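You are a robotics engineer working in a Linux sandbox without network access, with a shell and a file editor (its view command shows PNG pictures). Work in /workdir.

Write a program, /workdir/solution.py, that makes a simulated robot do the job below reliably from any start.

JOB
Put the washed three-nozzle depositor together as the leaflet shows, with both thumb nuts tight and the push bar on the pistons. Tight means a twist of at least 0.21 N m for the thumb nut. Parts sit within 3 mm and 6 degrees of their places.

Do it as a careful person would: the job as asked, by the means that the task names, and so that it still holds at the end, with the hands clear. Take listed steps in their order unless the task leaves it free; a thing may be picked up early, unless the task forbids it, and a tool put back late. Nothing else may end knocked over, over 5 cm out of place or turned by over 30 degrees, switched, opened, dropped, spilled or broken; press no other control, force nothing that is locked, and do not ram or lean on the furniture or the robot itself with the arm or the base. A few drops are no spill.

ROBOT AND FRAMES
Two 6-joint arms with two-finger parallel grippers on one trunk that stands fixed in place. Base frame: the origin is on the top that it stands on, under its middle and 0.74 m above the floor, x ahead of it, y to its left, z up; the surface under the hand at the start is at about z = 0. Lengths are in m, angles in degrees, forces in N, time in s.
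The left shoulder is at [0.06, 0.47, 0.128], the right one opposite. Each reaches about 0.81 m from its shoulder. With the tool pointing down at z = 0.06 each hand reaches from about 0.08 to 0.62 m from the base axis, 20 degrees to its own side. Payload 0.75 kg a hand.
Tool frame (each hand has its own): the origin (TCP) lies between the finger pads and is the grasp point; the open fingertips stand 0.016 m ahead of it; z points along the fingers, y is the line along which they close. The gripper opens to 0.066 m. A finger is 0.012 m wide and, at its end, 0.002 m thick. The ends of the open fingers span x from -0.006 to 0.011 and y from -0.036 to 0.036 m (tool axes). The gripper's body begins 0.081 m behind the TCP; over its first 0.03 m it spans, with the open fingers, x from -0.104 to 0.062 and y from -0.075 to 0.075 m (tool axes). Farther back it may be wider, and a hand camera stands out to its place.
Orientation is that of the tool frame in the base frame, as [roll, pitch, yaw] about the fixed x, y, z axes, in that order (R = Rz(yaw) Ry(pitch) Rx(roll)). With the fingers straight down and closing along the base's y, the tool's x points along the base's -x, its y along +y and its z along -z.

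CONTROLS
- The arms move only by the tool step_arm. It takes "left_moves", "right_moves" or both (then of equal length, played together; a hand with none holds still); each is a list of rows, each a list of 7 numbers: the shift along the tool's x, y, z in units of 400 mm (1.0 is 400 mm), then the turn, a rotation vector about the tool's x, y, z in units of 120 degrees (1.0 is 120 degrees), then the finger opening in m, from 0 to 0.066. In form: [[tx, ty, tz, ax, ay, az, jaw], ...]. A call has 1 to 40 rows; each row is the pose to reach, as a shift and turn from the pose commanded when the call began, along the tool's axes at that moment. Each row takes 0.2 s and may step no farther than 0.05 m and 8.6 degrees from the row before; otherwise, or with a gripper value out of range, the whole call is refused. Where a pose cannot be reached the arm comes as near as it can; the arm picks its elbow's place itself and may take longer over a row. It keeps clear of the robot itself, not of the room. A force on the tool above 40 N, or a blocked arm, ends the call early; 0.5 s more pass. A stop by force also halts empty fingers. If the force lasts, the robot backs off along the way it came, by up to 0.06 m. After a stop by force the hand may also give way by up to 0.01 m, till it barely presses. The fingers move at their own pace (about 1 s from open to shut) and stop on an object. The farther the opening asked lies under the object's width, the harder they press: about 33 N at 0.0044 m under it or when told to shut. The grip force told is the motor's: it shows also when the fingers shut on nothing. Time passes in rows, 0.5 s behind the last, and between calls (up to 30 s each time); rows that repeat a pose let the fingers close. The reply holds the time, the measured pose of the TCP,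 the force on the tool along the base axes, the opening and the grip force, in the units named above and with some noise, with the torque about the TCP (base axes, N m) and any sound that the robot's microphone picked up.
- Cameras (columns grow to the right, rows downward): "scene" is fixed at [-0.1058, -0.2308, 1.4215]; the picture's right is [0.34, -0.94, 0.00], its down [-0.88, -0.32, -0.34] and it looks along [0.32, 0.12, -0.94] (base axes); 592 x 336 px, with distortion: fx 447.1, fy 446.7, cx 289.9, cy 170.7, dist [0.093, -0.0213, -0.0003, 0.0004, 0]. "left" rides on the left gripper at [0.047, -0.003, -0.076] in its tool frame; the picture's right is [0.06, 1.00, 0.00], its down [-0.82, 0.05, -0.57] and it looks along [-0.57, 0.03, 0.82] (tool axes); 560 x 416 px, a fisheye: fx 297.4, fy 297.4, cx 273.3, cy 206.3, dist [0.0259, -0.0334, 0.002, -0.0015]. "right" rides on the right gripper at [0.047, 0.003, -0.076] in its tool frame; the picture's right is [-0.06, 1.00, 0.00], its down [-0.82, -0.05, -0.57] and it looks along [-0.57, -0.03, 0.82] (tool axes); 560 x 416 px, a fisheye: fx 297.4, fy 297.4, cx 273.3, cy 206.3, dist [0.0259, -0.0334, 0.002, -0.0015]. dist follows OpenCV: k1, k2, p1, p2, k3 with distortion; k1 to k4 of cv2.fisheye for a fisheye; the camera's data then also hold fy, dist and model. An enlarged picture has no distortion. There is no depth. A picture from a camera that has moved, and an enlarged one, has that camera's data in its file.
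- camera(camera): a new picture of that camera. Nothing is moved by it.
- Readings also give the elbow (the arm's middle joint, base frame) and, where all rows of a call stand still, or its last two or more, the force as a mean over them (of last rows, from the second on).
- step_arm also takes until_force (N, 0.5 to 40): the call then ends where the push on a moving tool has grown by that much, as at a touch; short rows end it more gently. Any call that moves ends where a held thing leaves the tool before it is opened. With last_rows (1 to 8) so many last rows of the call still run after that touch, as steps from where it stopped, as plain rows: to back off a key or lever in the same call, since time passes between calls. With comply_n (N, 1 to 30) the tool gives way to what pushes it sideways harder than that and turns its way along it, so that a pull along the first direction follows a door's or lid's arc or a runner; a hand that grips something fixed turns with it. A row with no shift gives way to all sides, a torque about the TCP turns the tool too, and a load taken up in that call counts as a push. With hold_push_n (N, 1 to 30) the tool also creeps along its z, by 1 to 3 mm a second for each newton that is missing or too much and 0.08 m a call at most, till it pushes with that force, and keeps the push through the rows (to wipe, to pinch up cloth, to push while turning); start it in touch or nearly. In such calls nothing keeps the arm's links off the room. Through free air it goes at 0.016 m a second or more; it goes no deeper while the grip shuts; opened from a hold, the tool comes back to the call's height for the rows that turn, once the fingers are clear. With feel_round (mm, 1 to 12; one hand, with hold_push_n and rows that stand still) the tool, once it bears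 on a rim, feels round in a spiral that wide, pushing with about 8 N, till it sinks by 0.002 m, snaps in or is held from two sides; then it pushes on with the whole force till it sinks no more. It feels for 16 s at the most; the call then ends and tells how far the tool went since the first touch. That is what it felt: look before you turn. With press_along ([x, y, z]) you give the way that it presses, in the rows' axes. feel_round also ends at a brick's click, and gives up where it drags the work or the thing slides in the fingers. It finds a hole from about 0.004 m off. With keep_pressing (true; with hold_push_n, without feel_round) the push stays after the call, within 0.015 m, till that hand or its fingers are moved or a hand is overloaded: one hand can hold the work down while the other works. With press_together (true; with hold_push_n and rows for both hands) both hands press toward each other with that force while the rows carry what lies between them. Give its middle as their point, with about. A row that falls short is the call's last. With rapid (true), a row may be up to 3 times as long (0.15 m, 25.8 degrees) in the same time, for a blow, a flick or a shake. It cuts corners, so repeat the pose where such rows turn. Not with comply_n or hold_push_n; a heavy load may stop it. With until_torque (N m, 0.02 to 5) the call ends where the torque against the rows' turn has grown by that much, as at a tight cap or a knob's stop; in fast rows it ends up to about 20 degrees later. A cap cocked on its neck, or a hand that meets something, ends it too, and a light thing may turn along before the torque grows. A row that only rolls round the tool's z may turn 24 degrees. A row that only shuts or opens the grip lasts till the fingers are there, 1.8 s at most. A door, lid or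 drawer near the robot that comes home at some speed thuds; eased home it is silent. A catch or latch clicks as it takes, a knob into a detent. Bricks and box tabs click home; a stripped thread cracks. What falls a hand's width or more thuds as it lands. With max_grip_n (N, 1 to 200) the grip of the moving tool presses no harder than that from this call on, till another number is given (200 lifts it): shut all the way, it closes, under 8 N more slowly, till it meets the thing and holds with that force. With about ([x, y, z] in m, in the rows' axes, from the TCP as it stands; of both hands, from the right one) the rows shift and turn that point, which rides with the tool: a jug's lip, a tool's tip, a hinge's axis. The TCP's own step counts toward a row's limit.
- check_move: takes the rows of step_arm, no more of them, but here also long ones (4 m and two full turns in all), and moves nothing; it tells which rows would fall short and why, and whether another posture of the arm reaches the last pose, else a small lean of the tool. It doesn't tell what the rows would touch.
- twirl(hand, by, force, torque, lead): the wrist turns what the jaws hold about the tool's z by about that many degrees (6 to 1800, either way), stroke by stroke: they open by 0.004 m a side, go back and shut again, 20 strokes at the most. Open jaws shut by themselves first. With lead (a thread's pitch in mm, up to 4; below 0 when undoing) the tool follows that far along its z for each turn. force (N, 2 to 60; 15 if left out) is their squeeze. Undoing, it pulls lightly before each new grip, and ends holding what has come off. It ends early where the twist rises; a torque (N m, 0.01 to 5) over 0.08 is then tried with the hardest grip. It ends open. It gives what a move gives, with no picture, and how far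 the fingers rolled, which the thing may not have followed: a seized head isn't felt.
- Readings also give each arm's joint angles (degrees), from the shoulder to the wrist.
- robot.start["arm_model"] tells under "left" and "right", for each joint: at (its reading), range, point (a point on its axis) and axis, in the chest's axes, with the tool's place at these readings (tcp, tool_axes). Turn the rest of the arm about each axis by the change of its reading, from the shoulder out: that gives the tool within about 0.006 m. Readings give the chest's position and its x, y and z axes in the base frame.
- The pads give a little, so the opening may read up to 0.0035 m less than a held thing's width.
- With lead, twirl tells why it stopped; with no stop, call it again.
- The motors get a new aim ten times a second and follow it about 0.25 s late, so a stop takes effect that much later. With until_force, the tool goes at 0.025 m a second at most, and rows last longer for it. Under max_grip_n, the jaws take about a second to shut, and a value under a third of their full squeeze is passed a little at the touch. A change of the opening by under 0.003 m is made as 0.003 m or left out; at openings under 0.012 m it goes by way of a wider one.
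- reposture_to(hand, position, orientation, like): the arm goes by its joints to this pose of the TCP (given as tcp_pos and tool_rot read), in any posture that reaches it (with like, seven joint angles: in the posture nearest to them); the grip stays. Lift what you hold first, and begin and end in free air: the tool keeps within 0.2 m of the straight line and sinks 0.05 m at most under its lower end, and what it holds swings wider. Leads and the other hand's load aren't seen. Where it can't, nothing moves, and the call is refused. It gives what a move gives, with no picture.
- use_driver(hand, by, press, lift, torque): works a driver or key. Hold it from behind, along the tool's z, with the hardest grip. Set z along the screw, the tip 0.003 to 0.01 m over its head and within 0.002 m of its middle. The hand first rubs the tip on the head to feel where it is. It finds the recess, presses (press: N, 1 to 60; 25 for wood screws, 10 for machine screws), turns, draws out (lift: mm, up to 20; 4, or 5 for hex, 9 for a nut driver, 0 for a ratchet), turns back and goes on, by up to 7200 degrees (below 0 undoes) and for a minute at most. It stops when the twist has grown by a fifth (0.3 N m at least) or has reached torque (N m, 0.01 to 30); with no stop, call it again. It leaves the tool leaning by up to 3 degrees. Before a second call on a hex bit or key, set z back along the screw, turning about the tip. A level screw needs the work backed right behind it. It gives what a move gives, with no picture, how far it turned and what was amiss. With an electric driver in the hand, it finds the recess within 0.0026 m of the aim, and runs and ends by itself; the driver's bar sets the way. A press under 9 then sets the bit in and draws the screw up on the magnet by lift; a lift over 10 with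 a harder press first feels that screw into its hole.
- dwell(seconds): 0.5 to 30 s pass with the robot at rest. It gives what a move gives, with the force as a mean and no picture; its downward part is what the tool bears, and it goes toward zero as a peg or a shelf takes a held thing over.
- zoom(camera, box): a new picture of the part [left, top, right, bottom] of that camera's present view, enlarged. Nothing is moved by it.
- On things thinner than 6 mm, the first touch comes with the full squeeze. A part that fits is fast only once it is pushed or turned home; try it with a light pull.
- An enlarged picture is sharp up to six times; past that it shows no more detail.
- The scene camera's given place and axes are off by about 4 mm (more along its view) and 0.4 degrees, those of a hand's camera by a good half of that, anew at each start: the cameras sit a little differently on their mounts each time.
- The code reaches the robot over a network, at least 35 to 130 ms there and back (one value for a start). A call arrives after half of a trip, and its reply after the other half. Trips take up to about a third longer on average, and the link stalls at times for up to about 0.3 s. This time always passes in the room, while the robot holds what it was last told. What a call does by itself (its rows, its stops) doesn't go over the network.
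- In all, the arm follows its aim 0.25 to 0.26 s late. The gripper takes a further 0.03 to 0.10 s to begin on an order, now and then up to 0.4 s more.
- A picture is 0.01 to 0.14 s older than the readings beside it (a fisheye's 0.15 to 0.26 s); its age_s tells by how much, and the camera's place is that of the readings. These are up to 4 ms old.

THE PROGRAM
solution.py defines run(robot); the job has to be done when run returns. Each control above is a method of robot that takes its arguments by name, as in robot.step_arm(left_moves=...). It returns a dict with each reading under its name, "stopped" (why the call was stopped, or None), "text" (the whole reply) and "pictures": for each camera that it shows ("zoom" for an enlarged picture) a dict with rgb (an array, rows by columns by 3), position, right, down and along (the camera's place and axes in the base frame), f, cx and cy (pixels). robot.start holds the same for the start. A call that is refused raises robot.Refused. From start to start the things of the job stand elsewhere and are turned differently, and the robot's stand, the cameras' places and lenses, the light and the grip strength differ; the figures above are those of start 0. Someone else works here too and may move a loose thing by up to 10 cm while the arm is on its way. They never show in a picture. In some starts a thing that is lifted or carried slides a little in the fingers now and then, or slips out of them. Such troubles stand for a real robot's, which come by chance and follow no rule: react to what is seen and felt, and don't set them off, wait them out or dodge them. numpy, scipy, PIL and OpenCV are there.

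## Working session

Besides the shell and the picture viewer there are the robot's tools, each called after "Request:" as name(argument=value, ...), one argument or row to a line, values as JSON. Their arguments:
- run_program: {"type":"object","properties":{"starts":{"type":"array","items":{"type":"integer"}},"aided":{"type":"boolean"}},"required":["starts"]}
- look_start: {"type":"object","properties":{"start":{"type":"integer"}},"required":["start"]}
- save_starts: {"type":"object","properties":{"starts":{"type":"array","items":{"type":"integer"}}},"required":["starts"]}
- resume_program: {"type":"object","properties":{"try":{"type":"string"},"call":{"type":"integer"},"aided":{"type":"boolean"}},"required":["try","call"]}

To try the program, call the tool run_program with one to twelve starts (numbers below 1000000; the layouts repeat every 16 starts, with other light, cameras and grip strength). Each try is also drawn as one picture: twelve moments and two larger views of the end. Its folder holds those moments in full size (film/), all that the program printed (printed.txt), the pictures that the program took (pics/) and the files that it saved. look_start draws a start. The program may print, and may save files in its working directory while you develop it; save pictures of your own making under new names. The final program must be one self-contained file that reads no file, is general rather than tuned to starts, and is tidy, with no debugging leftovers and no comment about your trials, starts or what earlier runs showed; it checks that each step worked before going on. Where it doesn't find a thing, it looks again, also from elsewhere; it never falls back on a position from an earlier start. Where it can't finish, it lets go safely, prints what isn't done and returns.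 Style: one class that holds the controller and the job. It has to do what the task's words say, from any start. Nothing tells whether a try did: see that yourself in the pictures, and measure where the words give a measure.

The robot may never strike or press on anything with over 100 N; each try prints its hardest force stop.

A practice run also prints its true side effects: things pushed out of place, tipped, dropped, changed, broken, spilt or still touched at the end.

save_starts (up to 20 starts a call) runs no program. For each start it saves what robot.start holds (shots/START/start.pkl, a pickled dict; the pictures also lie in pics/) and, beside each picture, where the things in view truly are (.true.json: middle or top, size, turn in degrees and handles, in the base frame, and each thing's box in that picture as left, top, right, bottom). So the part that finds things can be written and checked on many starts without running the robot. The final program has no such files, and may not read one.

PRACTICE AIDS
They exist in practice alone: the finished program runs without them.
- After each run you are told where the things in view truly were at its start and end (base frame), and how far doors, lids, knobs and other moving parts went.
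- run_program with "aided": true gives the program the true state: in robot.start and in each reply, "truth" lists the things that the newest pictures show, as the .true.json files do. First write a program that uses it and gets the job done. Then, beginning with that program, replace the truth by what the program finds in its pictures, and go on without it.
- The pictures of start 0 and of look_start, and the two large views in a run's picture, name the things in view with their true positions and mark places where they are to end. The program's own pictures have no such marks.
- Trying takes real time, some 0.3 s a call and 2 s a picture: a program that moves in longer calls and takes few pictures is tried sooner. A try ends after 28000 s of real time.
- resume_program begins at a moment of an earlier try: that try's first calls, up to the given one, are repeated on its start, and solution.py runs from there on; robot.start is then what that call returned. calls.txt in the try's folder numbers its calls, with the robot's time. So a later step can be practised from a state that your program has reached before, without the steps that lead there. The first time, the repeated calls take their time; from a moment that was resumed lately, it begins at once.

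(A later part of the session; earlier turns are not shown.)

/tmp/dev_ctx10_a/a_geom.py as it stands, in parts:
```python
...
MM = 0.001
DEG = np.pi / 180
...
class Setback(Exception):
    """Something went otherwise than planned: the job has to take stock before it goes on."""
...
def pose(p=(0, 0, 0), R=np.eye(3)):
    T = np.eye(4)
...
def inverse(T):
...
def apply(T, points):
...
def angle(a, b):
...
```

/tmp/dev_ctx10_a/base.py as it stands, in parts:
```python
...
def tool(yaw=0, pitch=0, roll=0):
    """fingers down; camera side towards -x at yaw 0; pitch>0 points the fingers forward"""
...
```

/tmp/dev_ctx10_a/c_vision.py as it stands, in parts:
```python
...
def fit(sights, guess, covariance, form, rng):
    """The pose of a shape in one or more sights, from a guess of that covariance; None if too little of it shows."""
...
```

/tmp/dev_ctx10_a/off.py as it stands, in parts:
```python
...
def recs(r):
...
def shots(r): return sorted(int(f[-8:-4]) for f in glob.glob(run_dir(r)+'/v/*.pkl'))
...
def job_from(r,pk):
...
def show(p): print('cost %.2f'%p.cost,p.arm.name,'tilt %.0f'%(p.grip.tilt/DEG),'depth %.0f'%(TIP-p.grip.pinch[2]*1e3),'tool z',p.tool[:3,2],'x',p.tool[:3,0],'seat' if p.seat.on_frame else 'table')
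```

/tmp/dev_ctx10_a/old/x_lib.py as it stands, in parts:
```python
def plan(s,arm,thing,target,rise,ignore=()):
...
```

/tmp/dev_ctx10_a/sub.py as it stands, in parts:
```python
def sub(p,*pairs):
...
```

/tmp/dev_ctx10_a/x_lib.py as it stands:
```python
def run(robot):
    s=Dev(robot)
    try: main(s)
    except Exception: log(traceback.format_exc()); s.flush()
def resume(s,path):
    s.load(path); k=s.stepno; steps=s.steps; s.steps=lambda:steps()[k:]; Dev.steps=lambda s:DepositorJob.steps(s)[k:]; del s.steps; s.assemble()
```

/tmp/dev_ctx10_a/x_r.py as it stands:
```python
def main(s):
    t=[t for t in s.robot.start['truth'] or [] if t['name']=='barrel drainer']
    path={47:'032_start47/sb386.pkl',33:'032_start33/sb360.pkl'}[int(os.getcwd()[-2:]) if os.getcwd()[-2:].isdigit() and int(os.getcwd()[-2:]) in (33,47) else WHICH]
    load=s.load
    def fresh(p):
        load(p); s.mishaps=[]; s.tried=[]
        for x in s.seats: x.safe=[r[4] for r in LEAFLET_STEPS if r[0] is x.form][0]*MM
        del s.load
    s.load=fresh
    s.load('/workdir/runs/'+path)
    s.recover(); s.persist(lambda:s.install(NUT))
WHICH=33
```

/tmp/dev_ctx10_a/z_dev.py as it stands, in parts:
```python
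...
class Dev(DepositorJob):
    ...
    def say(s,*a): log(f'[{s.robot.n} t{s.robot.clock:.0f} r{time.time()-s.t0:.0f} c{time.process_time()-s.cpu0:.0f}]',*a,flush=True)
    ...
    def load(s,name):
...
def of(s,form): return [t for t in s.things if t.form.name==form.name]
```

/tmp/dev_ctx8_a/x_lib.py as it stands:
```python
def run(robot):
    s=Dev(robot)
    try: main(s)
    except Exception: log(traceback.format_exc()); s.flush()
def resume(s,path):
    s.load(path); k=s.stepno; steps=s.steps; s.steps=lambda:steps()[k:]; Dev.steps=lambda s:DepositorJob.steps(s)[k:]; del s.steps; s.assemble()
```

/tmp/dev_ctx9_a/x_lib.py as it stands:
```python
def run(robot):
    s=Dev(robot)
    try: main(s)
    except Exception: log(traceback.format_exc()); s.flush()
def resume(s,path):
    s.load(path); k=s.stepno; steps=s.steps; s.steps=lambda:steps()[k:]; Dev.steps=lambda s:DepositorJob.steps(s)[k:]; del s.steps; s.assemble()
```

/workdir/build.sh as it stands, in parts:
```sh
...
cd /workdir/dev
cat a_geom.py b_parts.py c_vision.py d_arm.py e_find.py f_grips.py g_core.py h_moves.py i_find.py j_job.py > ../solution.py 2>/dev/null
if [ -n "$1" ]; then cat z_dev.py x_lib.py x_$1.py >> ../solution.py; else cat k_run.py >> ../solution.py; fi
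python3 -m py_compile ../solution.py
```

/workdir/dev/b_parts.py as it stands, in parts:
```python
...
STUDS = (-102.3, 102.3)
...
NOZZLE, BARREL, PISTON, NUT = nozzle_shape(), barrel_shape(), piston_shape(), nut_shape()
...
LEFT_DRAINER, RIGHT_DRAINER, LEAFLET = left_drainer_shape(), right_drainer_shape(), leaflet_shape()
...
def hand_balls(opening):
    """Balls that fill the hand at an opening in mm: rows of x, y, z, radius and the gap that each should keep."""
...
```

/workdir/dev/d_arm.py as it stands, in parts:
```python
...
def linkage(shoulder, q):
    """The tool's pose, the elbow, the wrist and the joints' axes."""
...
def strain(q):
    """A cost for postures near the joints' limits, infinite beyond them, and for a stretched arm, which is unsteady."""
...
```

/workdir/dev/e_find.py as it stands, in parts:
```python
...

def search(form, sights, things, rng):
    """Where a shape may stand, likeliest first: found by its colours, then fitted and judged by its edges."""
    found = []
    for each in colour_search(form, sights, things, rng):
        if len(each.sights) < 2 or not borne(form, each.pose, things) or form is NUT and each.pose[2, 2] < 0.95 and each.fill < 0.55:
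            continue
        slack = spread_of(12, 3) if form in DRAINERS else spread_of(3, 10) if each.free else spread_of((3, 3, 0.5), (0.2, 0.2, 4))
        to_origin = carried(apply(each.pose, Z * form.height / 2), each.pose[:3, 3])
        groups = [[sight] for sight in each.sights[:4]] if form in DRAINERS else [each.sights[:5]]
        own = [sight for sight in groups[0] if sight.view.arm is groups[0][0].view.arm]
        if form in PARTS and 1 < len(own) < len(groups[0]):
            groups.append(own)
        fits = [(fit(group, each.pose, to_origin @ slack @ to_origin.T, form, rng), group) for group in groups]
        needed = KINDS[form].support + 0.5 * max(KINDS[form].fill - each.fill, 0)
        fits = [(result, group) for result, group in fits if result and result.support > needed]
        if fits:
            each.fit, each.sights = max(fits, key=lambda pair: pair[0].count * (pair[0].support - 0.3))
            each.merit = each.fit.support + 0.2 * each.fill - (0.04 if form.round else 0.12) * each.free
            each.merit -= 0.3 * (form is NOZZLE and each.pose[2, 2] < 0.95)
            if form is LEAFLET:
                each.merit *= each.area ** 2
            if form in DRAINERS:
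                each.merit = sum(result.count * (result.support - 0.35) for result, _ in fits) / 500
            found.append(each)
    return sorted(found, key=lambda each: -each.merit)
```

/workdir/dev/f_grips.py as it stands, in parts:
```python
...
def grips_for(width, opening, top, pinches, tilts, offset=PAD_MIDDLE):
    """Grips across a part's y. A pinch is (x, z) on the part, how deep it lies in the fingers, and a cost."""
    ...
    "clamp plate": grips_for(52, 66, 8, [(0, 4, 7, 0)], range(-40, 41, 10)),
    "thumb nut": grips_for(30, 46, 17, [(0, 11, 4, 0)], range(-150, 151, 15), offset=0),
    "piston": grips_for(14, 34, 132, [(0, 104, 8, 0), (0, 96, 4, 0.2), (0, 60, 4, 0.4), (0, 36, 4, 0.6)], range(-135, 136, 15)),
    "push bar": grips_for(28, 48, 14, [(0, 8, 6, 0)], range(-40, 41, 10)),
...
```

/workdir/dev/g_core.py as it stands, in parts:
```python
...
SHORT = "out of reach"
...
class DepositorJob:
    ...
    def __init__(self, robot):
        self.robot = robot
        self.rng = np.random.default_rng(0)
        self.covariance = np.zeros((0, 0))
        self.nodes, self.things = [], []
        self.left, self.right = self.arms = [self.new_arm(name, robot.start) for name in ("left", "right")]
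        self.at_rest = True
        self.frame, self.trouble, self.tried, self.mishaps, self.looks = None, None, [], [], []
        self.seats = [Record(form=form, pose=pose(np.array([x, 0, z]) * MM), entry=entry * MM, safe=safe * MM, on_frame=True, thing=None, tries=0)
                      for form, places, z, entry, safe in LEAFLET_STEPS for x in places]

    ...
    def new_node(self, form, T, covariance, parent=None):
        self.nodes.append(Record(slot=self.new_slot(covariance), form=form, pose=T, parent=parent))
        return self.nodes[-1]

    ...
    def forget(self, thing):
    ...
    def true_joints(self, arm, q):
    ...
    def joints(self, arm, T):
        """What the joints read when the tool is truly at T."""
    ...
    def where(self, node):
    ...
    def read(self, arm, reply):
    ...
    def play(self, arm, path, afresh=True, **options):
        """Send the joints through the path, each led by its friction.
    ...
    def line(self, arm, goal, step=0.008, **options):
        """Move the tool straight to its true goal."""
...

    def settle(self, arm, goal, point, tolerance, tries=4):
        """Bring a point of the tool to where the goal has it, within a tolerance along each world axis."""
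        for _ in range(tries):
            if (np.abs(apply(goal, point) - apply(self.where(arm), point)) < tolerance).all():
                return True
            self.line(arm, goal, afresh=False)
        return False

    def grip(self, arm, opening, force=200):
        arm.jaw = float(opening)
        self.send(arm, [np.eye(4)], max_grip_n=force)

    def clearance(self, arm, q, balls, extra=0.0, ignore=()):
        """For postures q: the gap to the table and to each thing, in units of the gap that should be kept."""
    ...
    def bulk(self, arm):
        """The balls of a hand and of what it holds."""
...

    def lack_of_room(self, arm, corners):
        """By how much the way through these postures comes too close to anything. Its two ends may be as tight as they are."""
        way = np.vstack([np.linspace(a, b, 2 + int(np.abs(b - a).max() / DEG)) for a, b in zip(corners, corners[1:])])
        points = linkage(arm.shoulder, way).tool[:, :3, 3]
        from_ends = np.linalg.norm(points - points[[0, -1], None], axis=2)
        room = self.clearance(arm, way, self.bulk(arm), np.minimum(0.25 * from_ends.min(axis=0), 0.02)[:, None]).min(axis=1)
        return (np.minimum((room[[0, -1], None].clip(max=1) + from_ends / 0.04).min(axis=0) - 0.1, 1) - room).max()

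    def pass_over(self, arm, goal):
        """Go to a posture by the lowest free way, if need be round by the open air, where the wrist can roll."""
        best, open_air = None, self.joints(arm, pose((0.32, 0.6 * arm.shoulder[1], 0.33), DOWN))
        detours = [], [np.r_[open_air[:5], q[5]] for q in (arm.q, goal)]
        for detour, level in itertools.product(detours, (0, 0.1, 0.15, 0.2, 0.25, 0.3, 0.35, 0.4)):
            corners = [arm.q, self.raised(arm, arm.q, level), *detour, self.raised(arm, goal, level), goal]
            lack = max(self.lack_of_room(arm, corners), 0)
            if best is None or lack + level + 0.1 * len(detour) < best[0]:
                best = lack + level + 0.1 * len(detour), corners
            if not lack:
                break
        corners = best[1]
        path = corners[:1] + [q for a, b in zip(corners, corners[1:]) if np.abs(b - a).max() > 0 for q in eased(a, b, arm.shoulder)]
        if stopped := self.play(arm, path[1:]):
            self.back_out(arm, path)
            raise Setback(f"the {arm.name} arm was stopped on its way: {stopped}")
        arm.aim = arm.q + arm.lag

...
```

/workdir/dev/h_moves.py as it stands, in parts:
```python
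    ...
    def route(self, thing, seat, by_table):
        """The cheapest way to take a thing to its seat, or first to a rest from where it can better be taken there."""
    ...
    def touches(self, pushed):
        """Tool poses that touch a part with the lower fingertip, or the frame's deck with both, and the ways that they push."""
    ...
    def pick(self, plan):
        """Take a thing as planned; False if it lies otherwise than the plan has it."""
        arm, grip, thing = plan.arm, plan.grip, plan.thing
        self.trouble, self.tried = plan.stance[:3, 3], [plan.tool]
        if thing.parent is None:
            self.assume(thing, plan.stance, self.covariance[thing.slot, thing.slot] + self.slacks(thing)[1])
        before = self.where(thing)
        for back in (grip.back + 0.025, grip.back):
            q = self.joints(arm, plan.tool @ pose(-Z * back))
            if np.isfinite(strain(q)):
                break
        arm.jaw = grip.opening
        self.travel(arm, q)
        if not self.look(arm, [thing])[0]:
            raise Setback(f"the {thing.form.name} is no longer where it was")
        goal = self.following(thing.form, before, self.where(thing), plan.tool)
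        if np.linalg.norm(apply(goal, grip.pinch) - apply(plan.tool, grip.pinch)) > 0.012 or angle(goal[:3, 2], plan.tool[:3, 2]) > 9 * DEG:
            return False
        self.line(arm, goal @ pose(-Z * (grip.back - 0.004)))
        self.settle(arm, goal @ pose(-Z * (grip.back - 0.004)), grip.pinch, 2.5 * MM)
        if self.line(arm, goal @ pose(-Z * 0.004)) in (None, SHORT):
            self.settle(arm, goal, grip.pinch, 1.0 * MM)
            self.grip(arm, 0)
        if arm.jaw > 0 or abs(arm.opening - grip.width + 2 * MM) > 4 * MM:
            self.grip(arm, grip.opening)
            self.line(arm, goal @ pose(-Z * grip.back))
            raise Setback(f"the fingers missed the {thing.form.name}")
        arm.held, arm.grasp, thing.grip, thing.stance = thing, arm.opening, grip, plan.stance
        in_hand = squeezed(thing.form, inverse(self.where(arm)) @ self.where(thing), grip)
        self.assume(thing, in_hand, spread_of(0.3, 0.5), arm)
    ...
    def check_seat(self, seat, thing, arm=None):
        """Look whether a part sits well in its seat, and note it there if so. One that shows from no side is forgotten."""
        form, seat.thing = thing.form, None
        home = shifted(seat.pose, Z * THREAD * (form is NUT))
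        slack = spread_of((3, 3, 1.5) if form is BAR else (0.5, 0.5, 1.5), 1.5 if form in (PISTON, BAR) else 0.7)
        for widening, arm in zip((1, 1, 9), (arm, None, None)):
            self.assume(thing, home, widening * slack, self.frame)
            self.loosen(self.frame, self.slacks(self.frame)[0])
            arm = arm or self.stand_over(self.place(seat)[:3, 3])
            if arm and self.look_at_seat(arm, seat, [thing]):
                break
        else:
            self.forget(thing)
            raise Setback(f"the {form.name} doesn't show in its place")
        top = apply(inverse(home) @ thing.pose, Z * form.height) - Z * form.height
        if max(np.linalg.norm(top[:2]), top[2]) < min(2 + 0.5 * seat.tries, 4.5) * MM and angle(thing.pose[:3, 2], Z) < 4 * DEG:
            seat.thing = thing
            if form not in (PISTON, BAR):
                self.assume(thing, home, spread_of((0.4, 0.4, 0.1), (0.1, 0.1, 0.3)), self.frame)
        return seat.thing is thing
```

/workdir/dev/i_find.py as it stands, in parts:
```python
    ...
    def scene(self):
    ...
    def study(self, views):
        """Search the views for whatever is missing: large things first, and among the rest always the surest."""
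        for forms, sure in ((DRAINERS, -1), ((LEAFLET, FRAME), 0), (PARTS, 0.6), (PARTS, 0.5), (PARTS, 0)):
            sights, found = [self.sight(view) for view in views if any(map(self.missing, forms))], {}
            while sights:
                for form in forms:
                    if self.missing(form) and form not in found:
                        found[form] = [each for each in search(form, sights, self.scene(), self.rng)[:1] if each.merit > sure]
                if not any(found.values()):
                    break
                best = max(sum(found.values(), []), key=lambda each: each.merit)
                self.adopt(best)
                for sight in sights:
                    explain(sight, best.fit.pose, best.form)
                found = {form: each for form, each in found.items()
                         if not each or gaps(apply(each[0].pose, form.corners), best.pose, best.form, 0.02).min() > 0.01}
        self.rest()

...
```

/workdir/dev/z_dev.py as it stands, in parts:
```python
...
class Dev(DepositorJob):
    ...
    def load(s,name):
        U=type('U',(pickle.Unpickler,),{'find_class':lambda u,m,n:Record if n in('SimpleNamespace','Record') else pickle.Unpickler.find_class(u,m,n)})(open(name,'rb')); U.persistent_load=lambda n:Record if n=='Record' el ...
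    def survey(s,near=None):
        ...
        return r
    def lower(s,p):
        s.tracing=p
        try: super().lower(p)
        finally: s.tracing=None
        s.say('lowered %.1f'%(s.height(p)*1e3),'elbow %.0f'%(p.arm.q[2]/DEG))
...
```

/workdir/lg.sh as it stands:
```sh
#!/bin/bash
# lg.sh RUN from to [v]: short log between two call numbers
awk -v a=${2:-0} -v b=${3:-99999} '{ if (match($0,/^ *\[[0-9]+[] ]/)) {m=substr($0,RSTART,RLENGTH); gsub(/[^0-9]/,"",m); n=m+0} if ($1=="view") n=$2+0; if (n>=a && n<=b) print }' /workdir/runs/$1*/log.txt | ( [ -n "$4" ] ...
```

```bash
cd /workdir
W=190 ./lg.sh 039_start52 | grep -v saved | awk '!/found/ || /thumb/' | sed 's/^(.*) \[/[/' | awk '{k=$0; sub(/^\[[^]]*\]/,"",k); k=substr(k,1,22); c[k]++; if (c[k]<=3) print}' | head -36
```

```text
[0 t0] SETBACK Setback('resumed')
[3 t669] SURVEY [207.29 9.69 184.78]
 found thumb nut [197 64 12] tilt 38 sup 0.50 fill 0.74 | off 4 tilt 38
[14 t686] surveyed; missing []
[14 t686] PICK thumb nut left tilt 60 z 11 cost 10.21 from [192.09 61.58 5.2 ] 38 to [93.99 93.99 15. ] TABLE 45
 [23] step_arm: stops so far: 1, the hardest at 50 N | stopped in row 1 (left hand): the force on the tool passed its limit at 50 N (the readings are from after the stop)
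[26 t715] picked True 0.0284
[42 t732] lowered -0.5 elbow 126
[46 t735] PICK thumb nut left tilt 30 z 11 cost 3.05 from [89.37 97.36 13.91] 90 to [100. 100. 0.] TABLE 0
[55 t756] picked True 0.0264
[66 t778] lowered 0.0 elbow 114
[70 t782] PICK thumb nut left tilt 0 z 11 cost 0.28 from [99.1 99.35 -0.27] 2 to [194.24 -2.97 149.9 ] 
[78 t799] picked True 0.0266
[95 t821] lowered 7.3 elbow 61
[99 t826] SEAT True thumb nut est [194.81 -3.98 165.9 ] tilt 0.0 yaw -159.1 T[0.191, -0.003, 0.166] tilt 0 yaw 61.0
[102 t842] picked False 0.0456
[105 t847] picked False 0.0456
[108 t866] picked False 0.0456
[150 t1003] SETBACK Setback("a thumb nut won't sit right")
[151 t1006] SURVEY [258.28 402.31 5.25]
 found thumb nut [254 411 9] tilt 0 sup 0.42 fill 0.80 | off 7 tilt 40
[161 t1022] surveyed; missing []
[192 t1096] picked True 0.0268
[212 t1116] lowered 7.0 elbow 59
[216 t1120] SEAT True thumb nut est [385.91 68.46 166.06] tilt 0.1 yaw -158.9 T[0.381, 0.072, 0.166] tilt 0 yaw 76.0
[219 t1128] SEAT True thumb nut est [386.07 68.38 166.06] tilt 0.1 yaw -158.9 T[0.381, 0.072, 0.166] tilt 0 yaw 76.0
```

```bash
cd /workdir && W=190 ./lg.sh 040_start53 0 90 v | grep -v saved | awk '!/^ (found|view)/ || /nozzle/' | sed 's/^(.*) \[/[/' | head -32
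```

```text
[0 t0] SETBACK Setback('resumed')
[3 t435] SURVEY [191.51 23.07 179.39]
 found nozzle [178 31 74] tilt 72 sup 0.64 fill 0.85 | off 2 tilt 72
[14 t459] surveyed; missing []
[14 t459] PICK nozzle right tilt 15 z 38 cost 1.76 from [192.8 46.1 67.16] 72 to [193.08 22.47 31.98] 
 [16] step_arm: stops so far: 1, the hardest at 40 N | stopped in row 6 (right hand): the force on the tool passed its limit at 40 N (the readings are from after the stop)
[18 t480] SETBACK Setback('the right arm was stopped on its way: stopped in row 6 (right hand): the force on the tool passed its limit at 40 N (the readings are from after the stop)')
[19 t483] SURVEY [192.8 46.1 67.16]
 found nozzle [182 33 54] tilt 0 sup 0.44 fill 0.67 | off 21 tilt 89
[31 t506] surveyed; missing []
[31 t506] PICK nozzle right tilt 0 z 38 cost 0.72 from [181.82 32.72 31.99] 0 to [180.88 31.02 31.98] 
[34 t512] SETBACK Setback('the nozzle is no longer where it was')
 view 34 right f634 frame:0.55(3.3,0.4) nozzle:0.31(0.0,0.0)
[35 t515] SURVEY [181.82 32.72 31.99]
[47 t543] surveyed; missing []
 view 50 left f1223 frame:0.51(2.0,0.3) nozzle:0.18(0.0,0.0)
 view 54 right f945 frame:0.49(3.6,0.6) nozzle:0.25(0.0,0.0)
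[57 t570] SEAT False nozzle est [181.43 30.64 54. ] tilt 0.0 yaw -66.5 T[0.189, 0.042, 0.071] tilt 89 yaw -31.0
[57 t570] SETBACK Setback("the nozzle doesn't show in its place")
 view 57 right f1176 barrel d:0.90(1.5,0.1) frame:0.52(1.8,0.1) nozzle:0.30(0.0,0.0)
[58 t573] SURVEY [180.81 30.84 31.99]
 found nozzle [182 31 54] tilt 0 sup 0.44 fill 0.77 | off 21 tilt 89
[69 t601] surveyed; missing []
[69 t601] PICK nozzle right tilt 0 z 38 cost 0.68 from [182.41 31.37 32.13] 0 to [181.33 30.96 31.98] 
[73 t611] SETBACK Setback('the nozzle is no longer where it was')
 view 73 right f607 frame:0.54(3.0,0.5) nozzle:0.25(0.0,0.0)
[74 t614] SURVEY [182.41 31.37 32.13]
[85 t634] surveyed; missing []
 view 88 left f1213 frame:0.51(1.8,0.2) nozzle:0.15(0.0,0.0)
```

```bash
cd /workdir && W=150 ./lg.sh 039_start52 99 112 v | grep -E "PICK|view" | head -9; cat > /tmp/a10.py <<'E'
exec(open('/workdir/dev/off.py').read())
for r,ns in (('040_start53',(15,16,17)),('039_start52',range(18,27))):
    for x in recs(r):
        if x['n'] in ns:
            sh=np.array([.06,.47 if x['arm']=='left' else -.47,.128]); L=linkage(sh,x['q']); print(r[-2:],x['n'],x['arm'],'q',np.round(x['q']/DEG),'tcp',np.round(L.tool[:3,3]*1e3),'F',x['F'].round(),x['o'])
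print(shots('040_start53')[:9],shots('039_start52')[:7])
E
python3 /tmp/a10.py
```

```text
[99 t826] PICK thumb nut left tilt -105 z 11 cost 11.01 from [254.98 416.94 20.93] 134 to [106.01 93.99 15. ] TABLE 135
 view 99 left f476 piston d:0.88(0.1,0.0) frame:0.43(0.3,0.1) clamp pl:0.82(0.4,0.1) thumb nu:0.63(0.6,0.0)
[102 t842] PICK thumb nut left tilt 15 z 11 cost 2.07 from [253.57 404.78 5.37] 40 to [385.9 69.1 150.06] 
 view 102 left f652 barrel d:0.93(0.7,0.1) thumb nu:0.75(0.0,0.2)
[105 t847] PICK thumb nut left tilt -30 z 11 cost 4.01 from [256.31 402.55 5.98] 52 to [100. 100. 0.] TABLE 0
 view 105 left f651 barrel d:0.78(1.3,0.1) thumb nu:0.59(0.2,0.3)
[108 t866] PICK thumb nut left tilt 15 z 11 cost 2.14 from [253.67 405.6 4.86] 40 to [385.98 68.88 150.06] 
 view 108 left f665 barrel d:0.66(2.1,0.1) thumb nu:0.71(0.3,0.4)
[111 t874] PICK thumb nut left tilt -15 z 11 cost 2.24 from [254.09 401.32 6.93] 56 to [386. 68.83 150.06] 
53 15 right q [ 85.   5. 114. -72.  48. 136.] tcp [236. -39. 174.] F [-1.  2.  6.] {}
53 16 right q [ 87.   6. 122. -86.  39. 134.] tcp [208. -31. 135.] F [-0. -5. -4.] {}
53 17 right q [108.  -2.  83. -38.  99. 120.] tcp [  68. -110.  322.] F [-1.  1.  5.] {}
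52 19 left q [-82.  12. 116.  34.  42.  77.] tcp [190.  79.  44.] F [-2. 12.  0.] {}
52 20 left q [-82.  12. 116.  33.  43.  79.] tcp [192.  84.  43.] F [  2. -13.  -5.] {}
52 21 left q [-81.  15. 115.  34.  40.  77.] tcp [197.  75.  29.] F [-9. 19. 14.] {}
52 22 left q [-81.  14. 116.  36.  39.  76.] tcp [197.  75.  29.] F [-15.  17.  32.] {}
52 23 left q [-81.  15. 116.  36.  39.  76.] tcp [198.  74.  28.] F [ 1. -5. -0.] {}
52 24 left q [-81.  15. 116.  36.  39.  76.] tcp [199.  76.  23.] F [-3. 12.  5.] {}
52 25 left q [-81.  16. 116.  35.  40.  76.] tcp [199.  76.  23.] F [-8. 16. 12.] {}
52 26 left q [-80.  16. 116.  35.  39.  77.] tcp [201.  77.  20.] F [-4.  8.  7.] {'max_grip_n': 200}
[6, 10, 13, 23, 26, 30, 34, 39, 43] [6, 9, 13, 18, 30, 35, 46]
```

```bash
cd /workdir && python3 dev/vv.py 4 320 039_start52:18,102,105,111 040_start53:13,23,34,50; cp pics/s.png pics/s1.png; ls runs/040_start53/film | tr '\n' ' '
```

```text
00_0s.png 01_22s.png 02_46s.png 03_104s.png 04_156s.png 05_202s.png 06_253s.png 07_323s.png 08_416s.png 09_551s.png 10_684s.png 11_829s.png 
```

View /workdir/pics/s1.png

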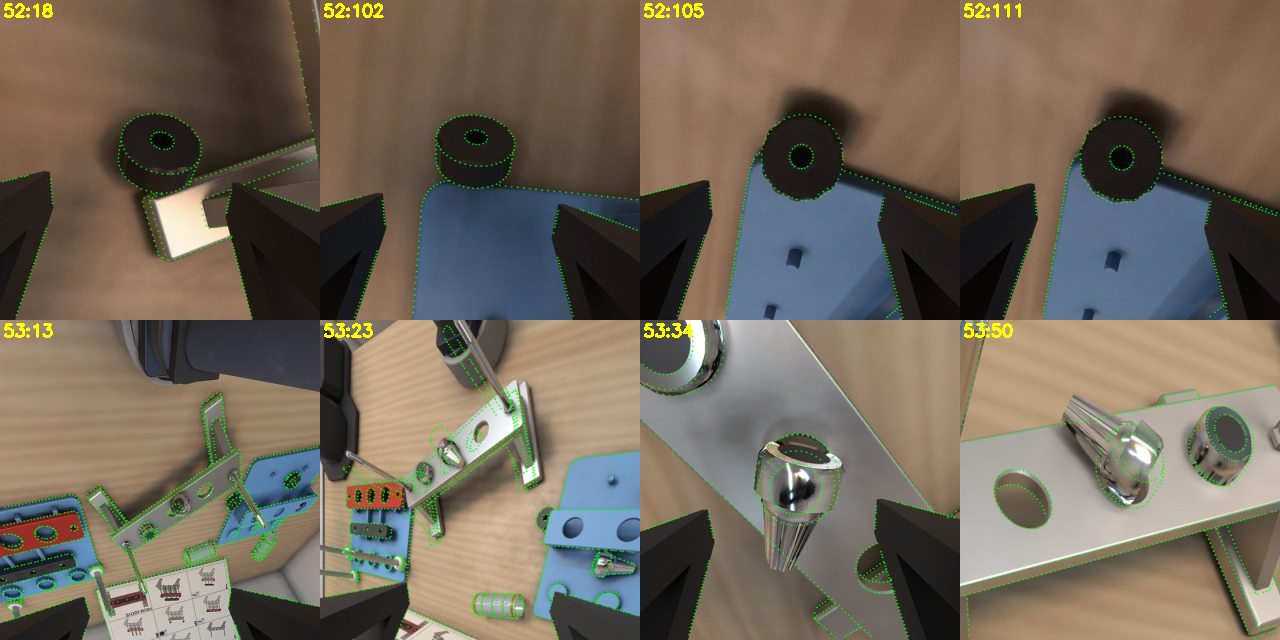

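```bash
cd /workdir && cat > /tmp/a11.py <<'E'
exec(open('/workdir/dev/off.py').read())
s=job_from('040_start53','sb18'); R={x['n']:x for x in recs('040_start53')}; arm=s.right
th=[t for t in of(s,NOZZLE) if t.parent is None and t.pose[1,3]<.1][0]; seat=[x for x in s.seats if x.form is NOZZLE][1]
s.mishaps=s.mishaps; p=s.route(th,seat,True); show(p); names=['table','mast','base','wall']+[t.form.name for t in s.things]
def rep(tag,q):
    c=s.clearance(arm,q,hand_balls(46)); print(tag,np.round(q/DEG),np.round(linkage(arm.shoulder,q).tool[:3,3]*1e3),names[c.argmin()],'%.1f'%c.min())
for b in (0,.25,.5,.75,1): rep('back%.2f'%b,s.joints(arm,p.tool@pose(-Z*b*p.grip.back)))
for b in (.012,.025): rep('back+%.3f'%b,s.joints(arm,p.tool@pose(-Z*(b+p.grip.back))))
for n in (15,16): rep(n,R[n]['q'])
F=s.where(s.frame); T=linkage(arm.shoulder,s.true_joints(arm,R[16]['q'])).tool
for x in STUDS: print([np.round(apply(inverse(T)@F,np.array([x,0,z])*MM)*1e3) for z in (120,171)])
E
python3 /tmp/a11.py
```

```text
cost 1.76 right tilt 15 depth 3 tool z [ 0.55  0.64 -0.54] x [-0.56 -0.2  -0.81] seat
back0.00 [ 93.  15. 118. -96.  32. 141.] [143.  22.  90.] mast 2.2
back0.25 [ 93.  14. 118. -96.  32. 140.] [140.  19.  94.] mast 1.8
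back0.50 [ 94.  13. 119. -95.  33. 140.] [137.  15.  97.] mast 1.5
back0.75 [ 94.  12. 120. -94.  33. 139.] [134.  11. 100.] mast 1.9
back1.00 [ 95.  12. 120. -93.  33. 139.] [131.   8. 103.] mast 1.7
back+0.012 [ 96.  10. 122. -92.  34. 138.] [125.   0. 110.] mast 0.6
back+0.025 [ 97.   7. 123. -90.  35. 136.] [118.  -8. 117.] mast -0.6
15 [ 85.   5. 114. -72.  48. 136.] [236. -39. 174.] frame 1.2
16 [ 87.   6. 122. -86.  39. 134.] [208. -31. 135.] frame -2.2
[array([ 48., 165.,  32.]), array([  6., 179.,   5.])]
[array([  2., -32.,   4.]), array([-40., -19., -22.])]
```

```bash
cd /workdir && cat > /tmp/e9.py <<'E'
exec(open('/workdir/dev/sub.py').read())
sub('g_core.py',
('    def lack_of_room(','    def pass_over('),'''    def lack_of_room(self, arm, corners):
        """By how much the way through these postures comes too close to anything, over 1 if it touches. Its ends may be as tight as they are."""
        way = np.vstack([np.linspace(a, b, 2 + int(np.abs(b - a).max() / DEG)) for a, b in zip(corners, corners[1:])])
        points = linkage(arm.shoulder, way).tool[:, :3, 3]
        from_ends = np.linalg.norm(points - points[[0, -1], None], axis=2, keepdims=True)
        room = self.clearance(arm, way, self.bulk(arm), np.minimum(0.25 * from_ends.min(axis=0), 0.02))
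        wanted = np.minimum((room[[0, -1], None].clip(max=1) + from_ends / 0.04).min(axis=0) - 0.1, 1)
        return max((wanted - room + (room < np.minimum(wanted, 0) - 0.1)).max(), 0)

''',
'lack = max(self.lack_of_room(arm, corners), 0)','lack = self.lack_of_room(arm, corners)',
('            if best is None or lack + level','        path = corners[:1]'),'''            cost = 2 * lack + level + 0.1 * len(detour)
            if best is None or cost < best[0]:
                best = cost, lack, corners
            if not lack:
                break
        _, lack, corners = best
''',
'''        if stopped := self.play(arm, path[1:]):
''','''        if stopped := "there is no room" if lack > 1 else self.play(arm, path[1:]):
''',
('    def settle(','    def grip('),'''    def settle(self, arm, goal, point, tolerance, tries=4):
        """Bring a point of the tool to where the goal has it, within a tolerance along each world axis, unless something is in the way."""
        before = np.inf
        for _ in range(tries):
            miss = np.abs(apply(goal, point) - apply(self.where(arm), point))
            if (miss < tolerance).all() or miss.max() > 4 * MM and np.abs(miss - before).max() < 1 * MM:
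                return
            if self.line(arm, goal, afresh=False) not in (None, SHORT):
                return
            before = miss

''',
'self.frame, self.trouble, self.tried, self.mishaps, self.looks = None, None, [], [], []','self.frame, self.trouble = None, None\n        self.tried, self.mishaps, self.looks, self.phantoms = [], [], [], []')
sub('h_moves.py',
'''            if np.isfinite(strain(q)):
                break
        arm.jaw = grip.opening
''','''            if np.isfinite(strain(q)) and self.clearance(arm, q, fingers, 5 * MM).min() > 1:
                break
        arm.jaw = grip.opening
''',
'''        before = self.where(thing)
        for back''','''        before, fingers = self.where(thing), hand_balls(grip.opening / MM)
        for back''',
'''            raise Setback(f"the {thing.form.name} is no longer where it was")
''','''            self.phantoms.append((before, thing.form))
            raise Setback(f"the {thing.form.name} is no longer where it was")
''',
('        if np.linalg.norm(apply(goal, grip.pinch) - apply(plan.tool','        self.line(arm, goal @ pose(-Z * (grip.back - 0.004)))\n'),'''        off = max(np.linalg.norm(apply(goal, grip.pinch) - apply(plan.tool, grip.pinch)) / 0.012, angle(goal[:3, 2], plan.tool[:3, 2]) / (9 * DEG))
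        if off > thing.leeway or self.clearance(arm, self.joints(arm, goal), fingers).min() < -0.5:
            thing.leeway += 0.3
            return False
''',
'''        if self.line(arm, goal @ pose(-Z * 0.004)) in (None, SHORT):
''','''        if self.line(arm, goal @ pose(-Z * 0.004)) in (None, SHORT) and (inverse(self.where(arm)) @ goal)[2, 3] < 0.013:
''',
'''        else:
            self.forget(thing)
''','''        else:
            self.phantoms.append((self.where(thing), form))
            self.forget(thing)
''')
sub('g_core.py','pose=T, parent=parent))','pose=T, parent=parent, leeway=1))')
sub('i_find.py',
'''[each for each in search(form, sights, self.scene(), self.rng)[:1] if each.merit > sure]''','''[each for each in search(form, sights, self.scene(), self.rng, self.phantoms)[:1] if each.merit > sure]''')
sub('e_find.py',
'''def search(form, sights, things, rng):
    """Where a shape may stand, likeliest first: found by its colours, then fitted and judged by its edges."""
''','''def search(form, sights, things, rng, phantoms=()):
    """Where a shape may stand, likeliest first: found by its colours, then fitted and judged by its edges.

    Phantoms are poses and shapes that a closer look didn't bear out.
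    """
''',
'''            if form is LEAFLET:
''','''            each.merit -= 0.25 * sum(other is form and np.abs((each.fit.pose - T)[:3, 2:] / (0.25, 0.008)).max() < 1 for T, other in phantoms)
            if form is LEAFLET:
''')
sub('f_grips.py','''    "thumb nut": grips_for(30, 46, 17, [(0, 11, 4, 0)], range(-150, 151, 15), offset=0),
''','''    "thumb nut": grips_for(30, 46, 17, [(0, 11, 4, 0)], [*range(-150, 1, 15), *range(45, 151, 15)], offset=0)
    + grips_for(30, 46, 17, [(0, 11, 4, 2)], (15, 30), offset=0),  # Facing the camera, a nut hardly shows its tilt.
''')
sub('z_dev.py','    def lower(s,p):','''    def pass_over(s,arm,goal):
        s.lacks=[]
        try: super().pass_over(arm,goal)
        finally:
            if min(s.lacks)>0 or len(s.lacks)>8: s.say('LACK %.2f'%min(s.lacks),len(s.lacks),arm.held and arm.held.form.name)
    def lack_of_room(s,*a): s.lacks.append(super().lack_of_room(*a)); return s.lacks[-1]
    def reach_in(s,arm,T): s.say('REACH_IN',arm.name,arm.jaw,T[:3,3]*1e3,T[:3,2]); super().reach_in(arm,T)
    def lead(s,*a):
        p=super().lead(*a)
        if p is not None: s.say('LEAD',p*1e3)
        return p
    def lower(s,p):''',
"s.__dict__.update(U.load()); s.take","s.phantoms=[]; s.__dict__.update(U.load()); [vars(t).setdefault('leeway',1) for t in s.nodes]; s.take")
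E
python3 /tmp/e9.py; grep -n "self.settle" dev/[g-j]_*.py | grep -vE "^\S+\s+self.settle"; ./build.sh r;  W=150 ./lg.sh 041_start51 | grep -E "PICK|SETBACK|found nozzle"
```

```text
[0 t0] SETBACK Setback('resumed')
 found nozzle [311 83 20] tilt 172 sup 0.48 fill 0.72 | off 4 tilt 180
[26 t285] SETBACK Setback('a nozzle is out of reach')
 found nozzle [285 127 22] tilt 180 sup 0.72 fill 0.70 | off 4 tilt 180
[38 t305] PICK nozzle right tilt 120 z 36 cost 9.52 from [284.82 126.75 43.97] 180 to [ 129.08 -150. 5.14] TABLE 0
[64 t358] PICK nozzle right tilt -45 z 38 cost 1.78 from [ 130.31 -148.46 4.58] 72 to [181.71 76.44 31.89] 
```

```bash
cd /workdir && ls && wc -l dev/*.py && cat build.sh && cat dev/x_r.py
```

```text
__pycache__
build.sh
det.sh
dev
lg.sh
pics
runs
sb.sh
shots
solution.py
start0
tab.py
   201 dev/a_geom.py
   144 dev/b_parts.py
    46 dev/base.py
   205 dev/c_vision.py
    26 dev/cal1.py
    10 dev/cal10.py
    15 dev/cal11.py
    22 dev/cal12.py
    18 dev/cal13.py
    25 dev/cal2.py
    18 dev/cal3.py
    13 dev/cal4.py
    20 dev/cal5.py
    15 dev/cal6.py
    33 dev/cal7.py
    32 dev/cal8.py
    11 dev/cal9.py
    32 dev/cal_fit.py
   129 dev/cal_shapes.py
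    16 dev/calib.py
   117 dev/d_arm.py
     7 dev/dbg.py
    35 dev/det.py
    18 dev/det2.py
    19 dev/dropdet.py
    17 dev/e1.py
    33 dev/e2.py
    37 dev/e3.py
    15 dev/e4.py
    19 dev/e5.py
    26 dev/e6.py
   239 dev/e_find.py
    78 dev/f_grips.py
    20 dev/fing.py
    38 dev/fing2.py
    36 dev/fr_test.py
   368 dev/g_core.py
   370 dev/h_moves.py
   156 dev/i_find.py
    11 dev/ins.py
   300 dev/j_job.py
     4 dev/k_run.py
    34 dev/kin.py
    49 dev/lib.py
    45 dev/off.py
    12 dev/offd.py
    24 dev/plan_check.py
    30 dev/reach.py
    12 dev/rec.py
    17 dev/sheet.py
     5 dev/stat.py
     6 dev/sub.py
     7 dev/t1.py
     8 dev/tw.py
    11 dev/v.py
    10 dev/vv.py
    27 dev/x_1.py
    11 dev/x_10.py
    21 dev/x_11.py
    51 dev/x_2.py
    40 dev/x_3.py
    15 dev/x_4.py
    14 dev/x_5.py
    34 dev/x_6.py
    24 dev/x_7.py
    18 dev/x_8.py
    27 dev/x_9.py
     1 dev/x_all.py
    17 dev/x_drop.py
     6 dev/x_lib.py
    11 dev/x_r.py
     4 dev/x_survey.py
   125 dev/z_dev.py
  3710 total
#!/bin/bash
# build.sh [experiment]: with an argument adds the dev wrapper and dev/x_<name>.py
cd /workdir/dev
cat a_geom.py b_parts.py c_vision.py d_arm.py e_find.py f_grips.py g_core.py h_moves.py i_find.py j_job.py > ../solution.py 2>/dev/null
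if [ -n "$1" ]; then cat z_dev.py x_lib.py x_$1.py >> ../solution.py; else cat k_run.py >> ../solution.py; fi
python3 -m py_compile ../solution.py
CASES={52:('037',438),53:('037',233),51:('037',173),50:('037',519),57:('037',716),55:('037',653)}
def main(s):
    import re
    st=int(re.search(r'start(\d+)',os.getcwd())[1]); run,n=CASES[st]
    s.load(f'/workdir/runs/{run}_start{st}/sb{n}.pkl'); s.mishaps=s.mishaps+s.tried; s.tried=[]
    for x in s.seats: x.safe=[r[4] for r in LEAFLET_STEPS if r[0] is x.form][0]*MM
    step=s.steps()[s.stepno][1]; first=[1]
    def again():
        if first: first.pop(); raise Setback('resumed')
        step()
    print('done',s.persist(again)); s.persist(s.stand_clear)
ctx8: study has merit tiers, per-arm fit groups; run 031 = first whole job with vision survey
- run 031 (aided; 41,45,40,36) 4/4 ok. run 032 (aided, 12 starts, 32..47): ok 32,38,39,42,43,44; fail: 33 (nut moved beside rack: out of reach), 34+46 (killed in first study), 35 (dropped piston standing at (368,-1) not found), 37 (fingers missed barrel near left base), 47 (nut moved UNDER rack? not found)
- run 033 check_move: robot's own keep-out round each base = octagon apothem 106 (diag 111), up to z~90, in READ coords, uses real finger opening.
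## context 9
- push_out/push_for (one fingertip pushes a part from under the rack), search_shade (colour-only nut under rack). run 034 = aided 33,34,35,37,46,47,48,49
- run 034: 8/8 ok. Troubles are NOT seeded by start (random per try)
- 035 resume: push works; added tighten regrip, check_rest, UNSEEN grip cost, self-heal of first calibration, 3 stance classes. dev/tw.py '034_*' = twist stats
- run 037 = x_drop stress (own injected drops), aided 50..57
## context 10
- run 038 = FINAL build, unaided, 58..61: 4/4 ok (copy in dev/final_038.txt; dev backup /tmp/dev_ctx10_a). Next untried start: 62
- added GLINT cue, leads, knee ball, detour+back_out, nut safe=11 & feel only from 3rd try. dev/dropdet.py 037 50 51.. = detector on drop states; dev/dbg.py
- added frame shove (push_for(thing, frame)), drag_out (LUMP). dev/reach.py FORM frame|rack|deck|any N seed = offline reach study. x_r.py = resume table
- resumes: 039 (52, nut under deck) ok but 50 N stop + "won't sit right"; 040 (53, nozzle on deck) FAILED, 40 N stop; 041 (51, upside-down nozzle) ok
```

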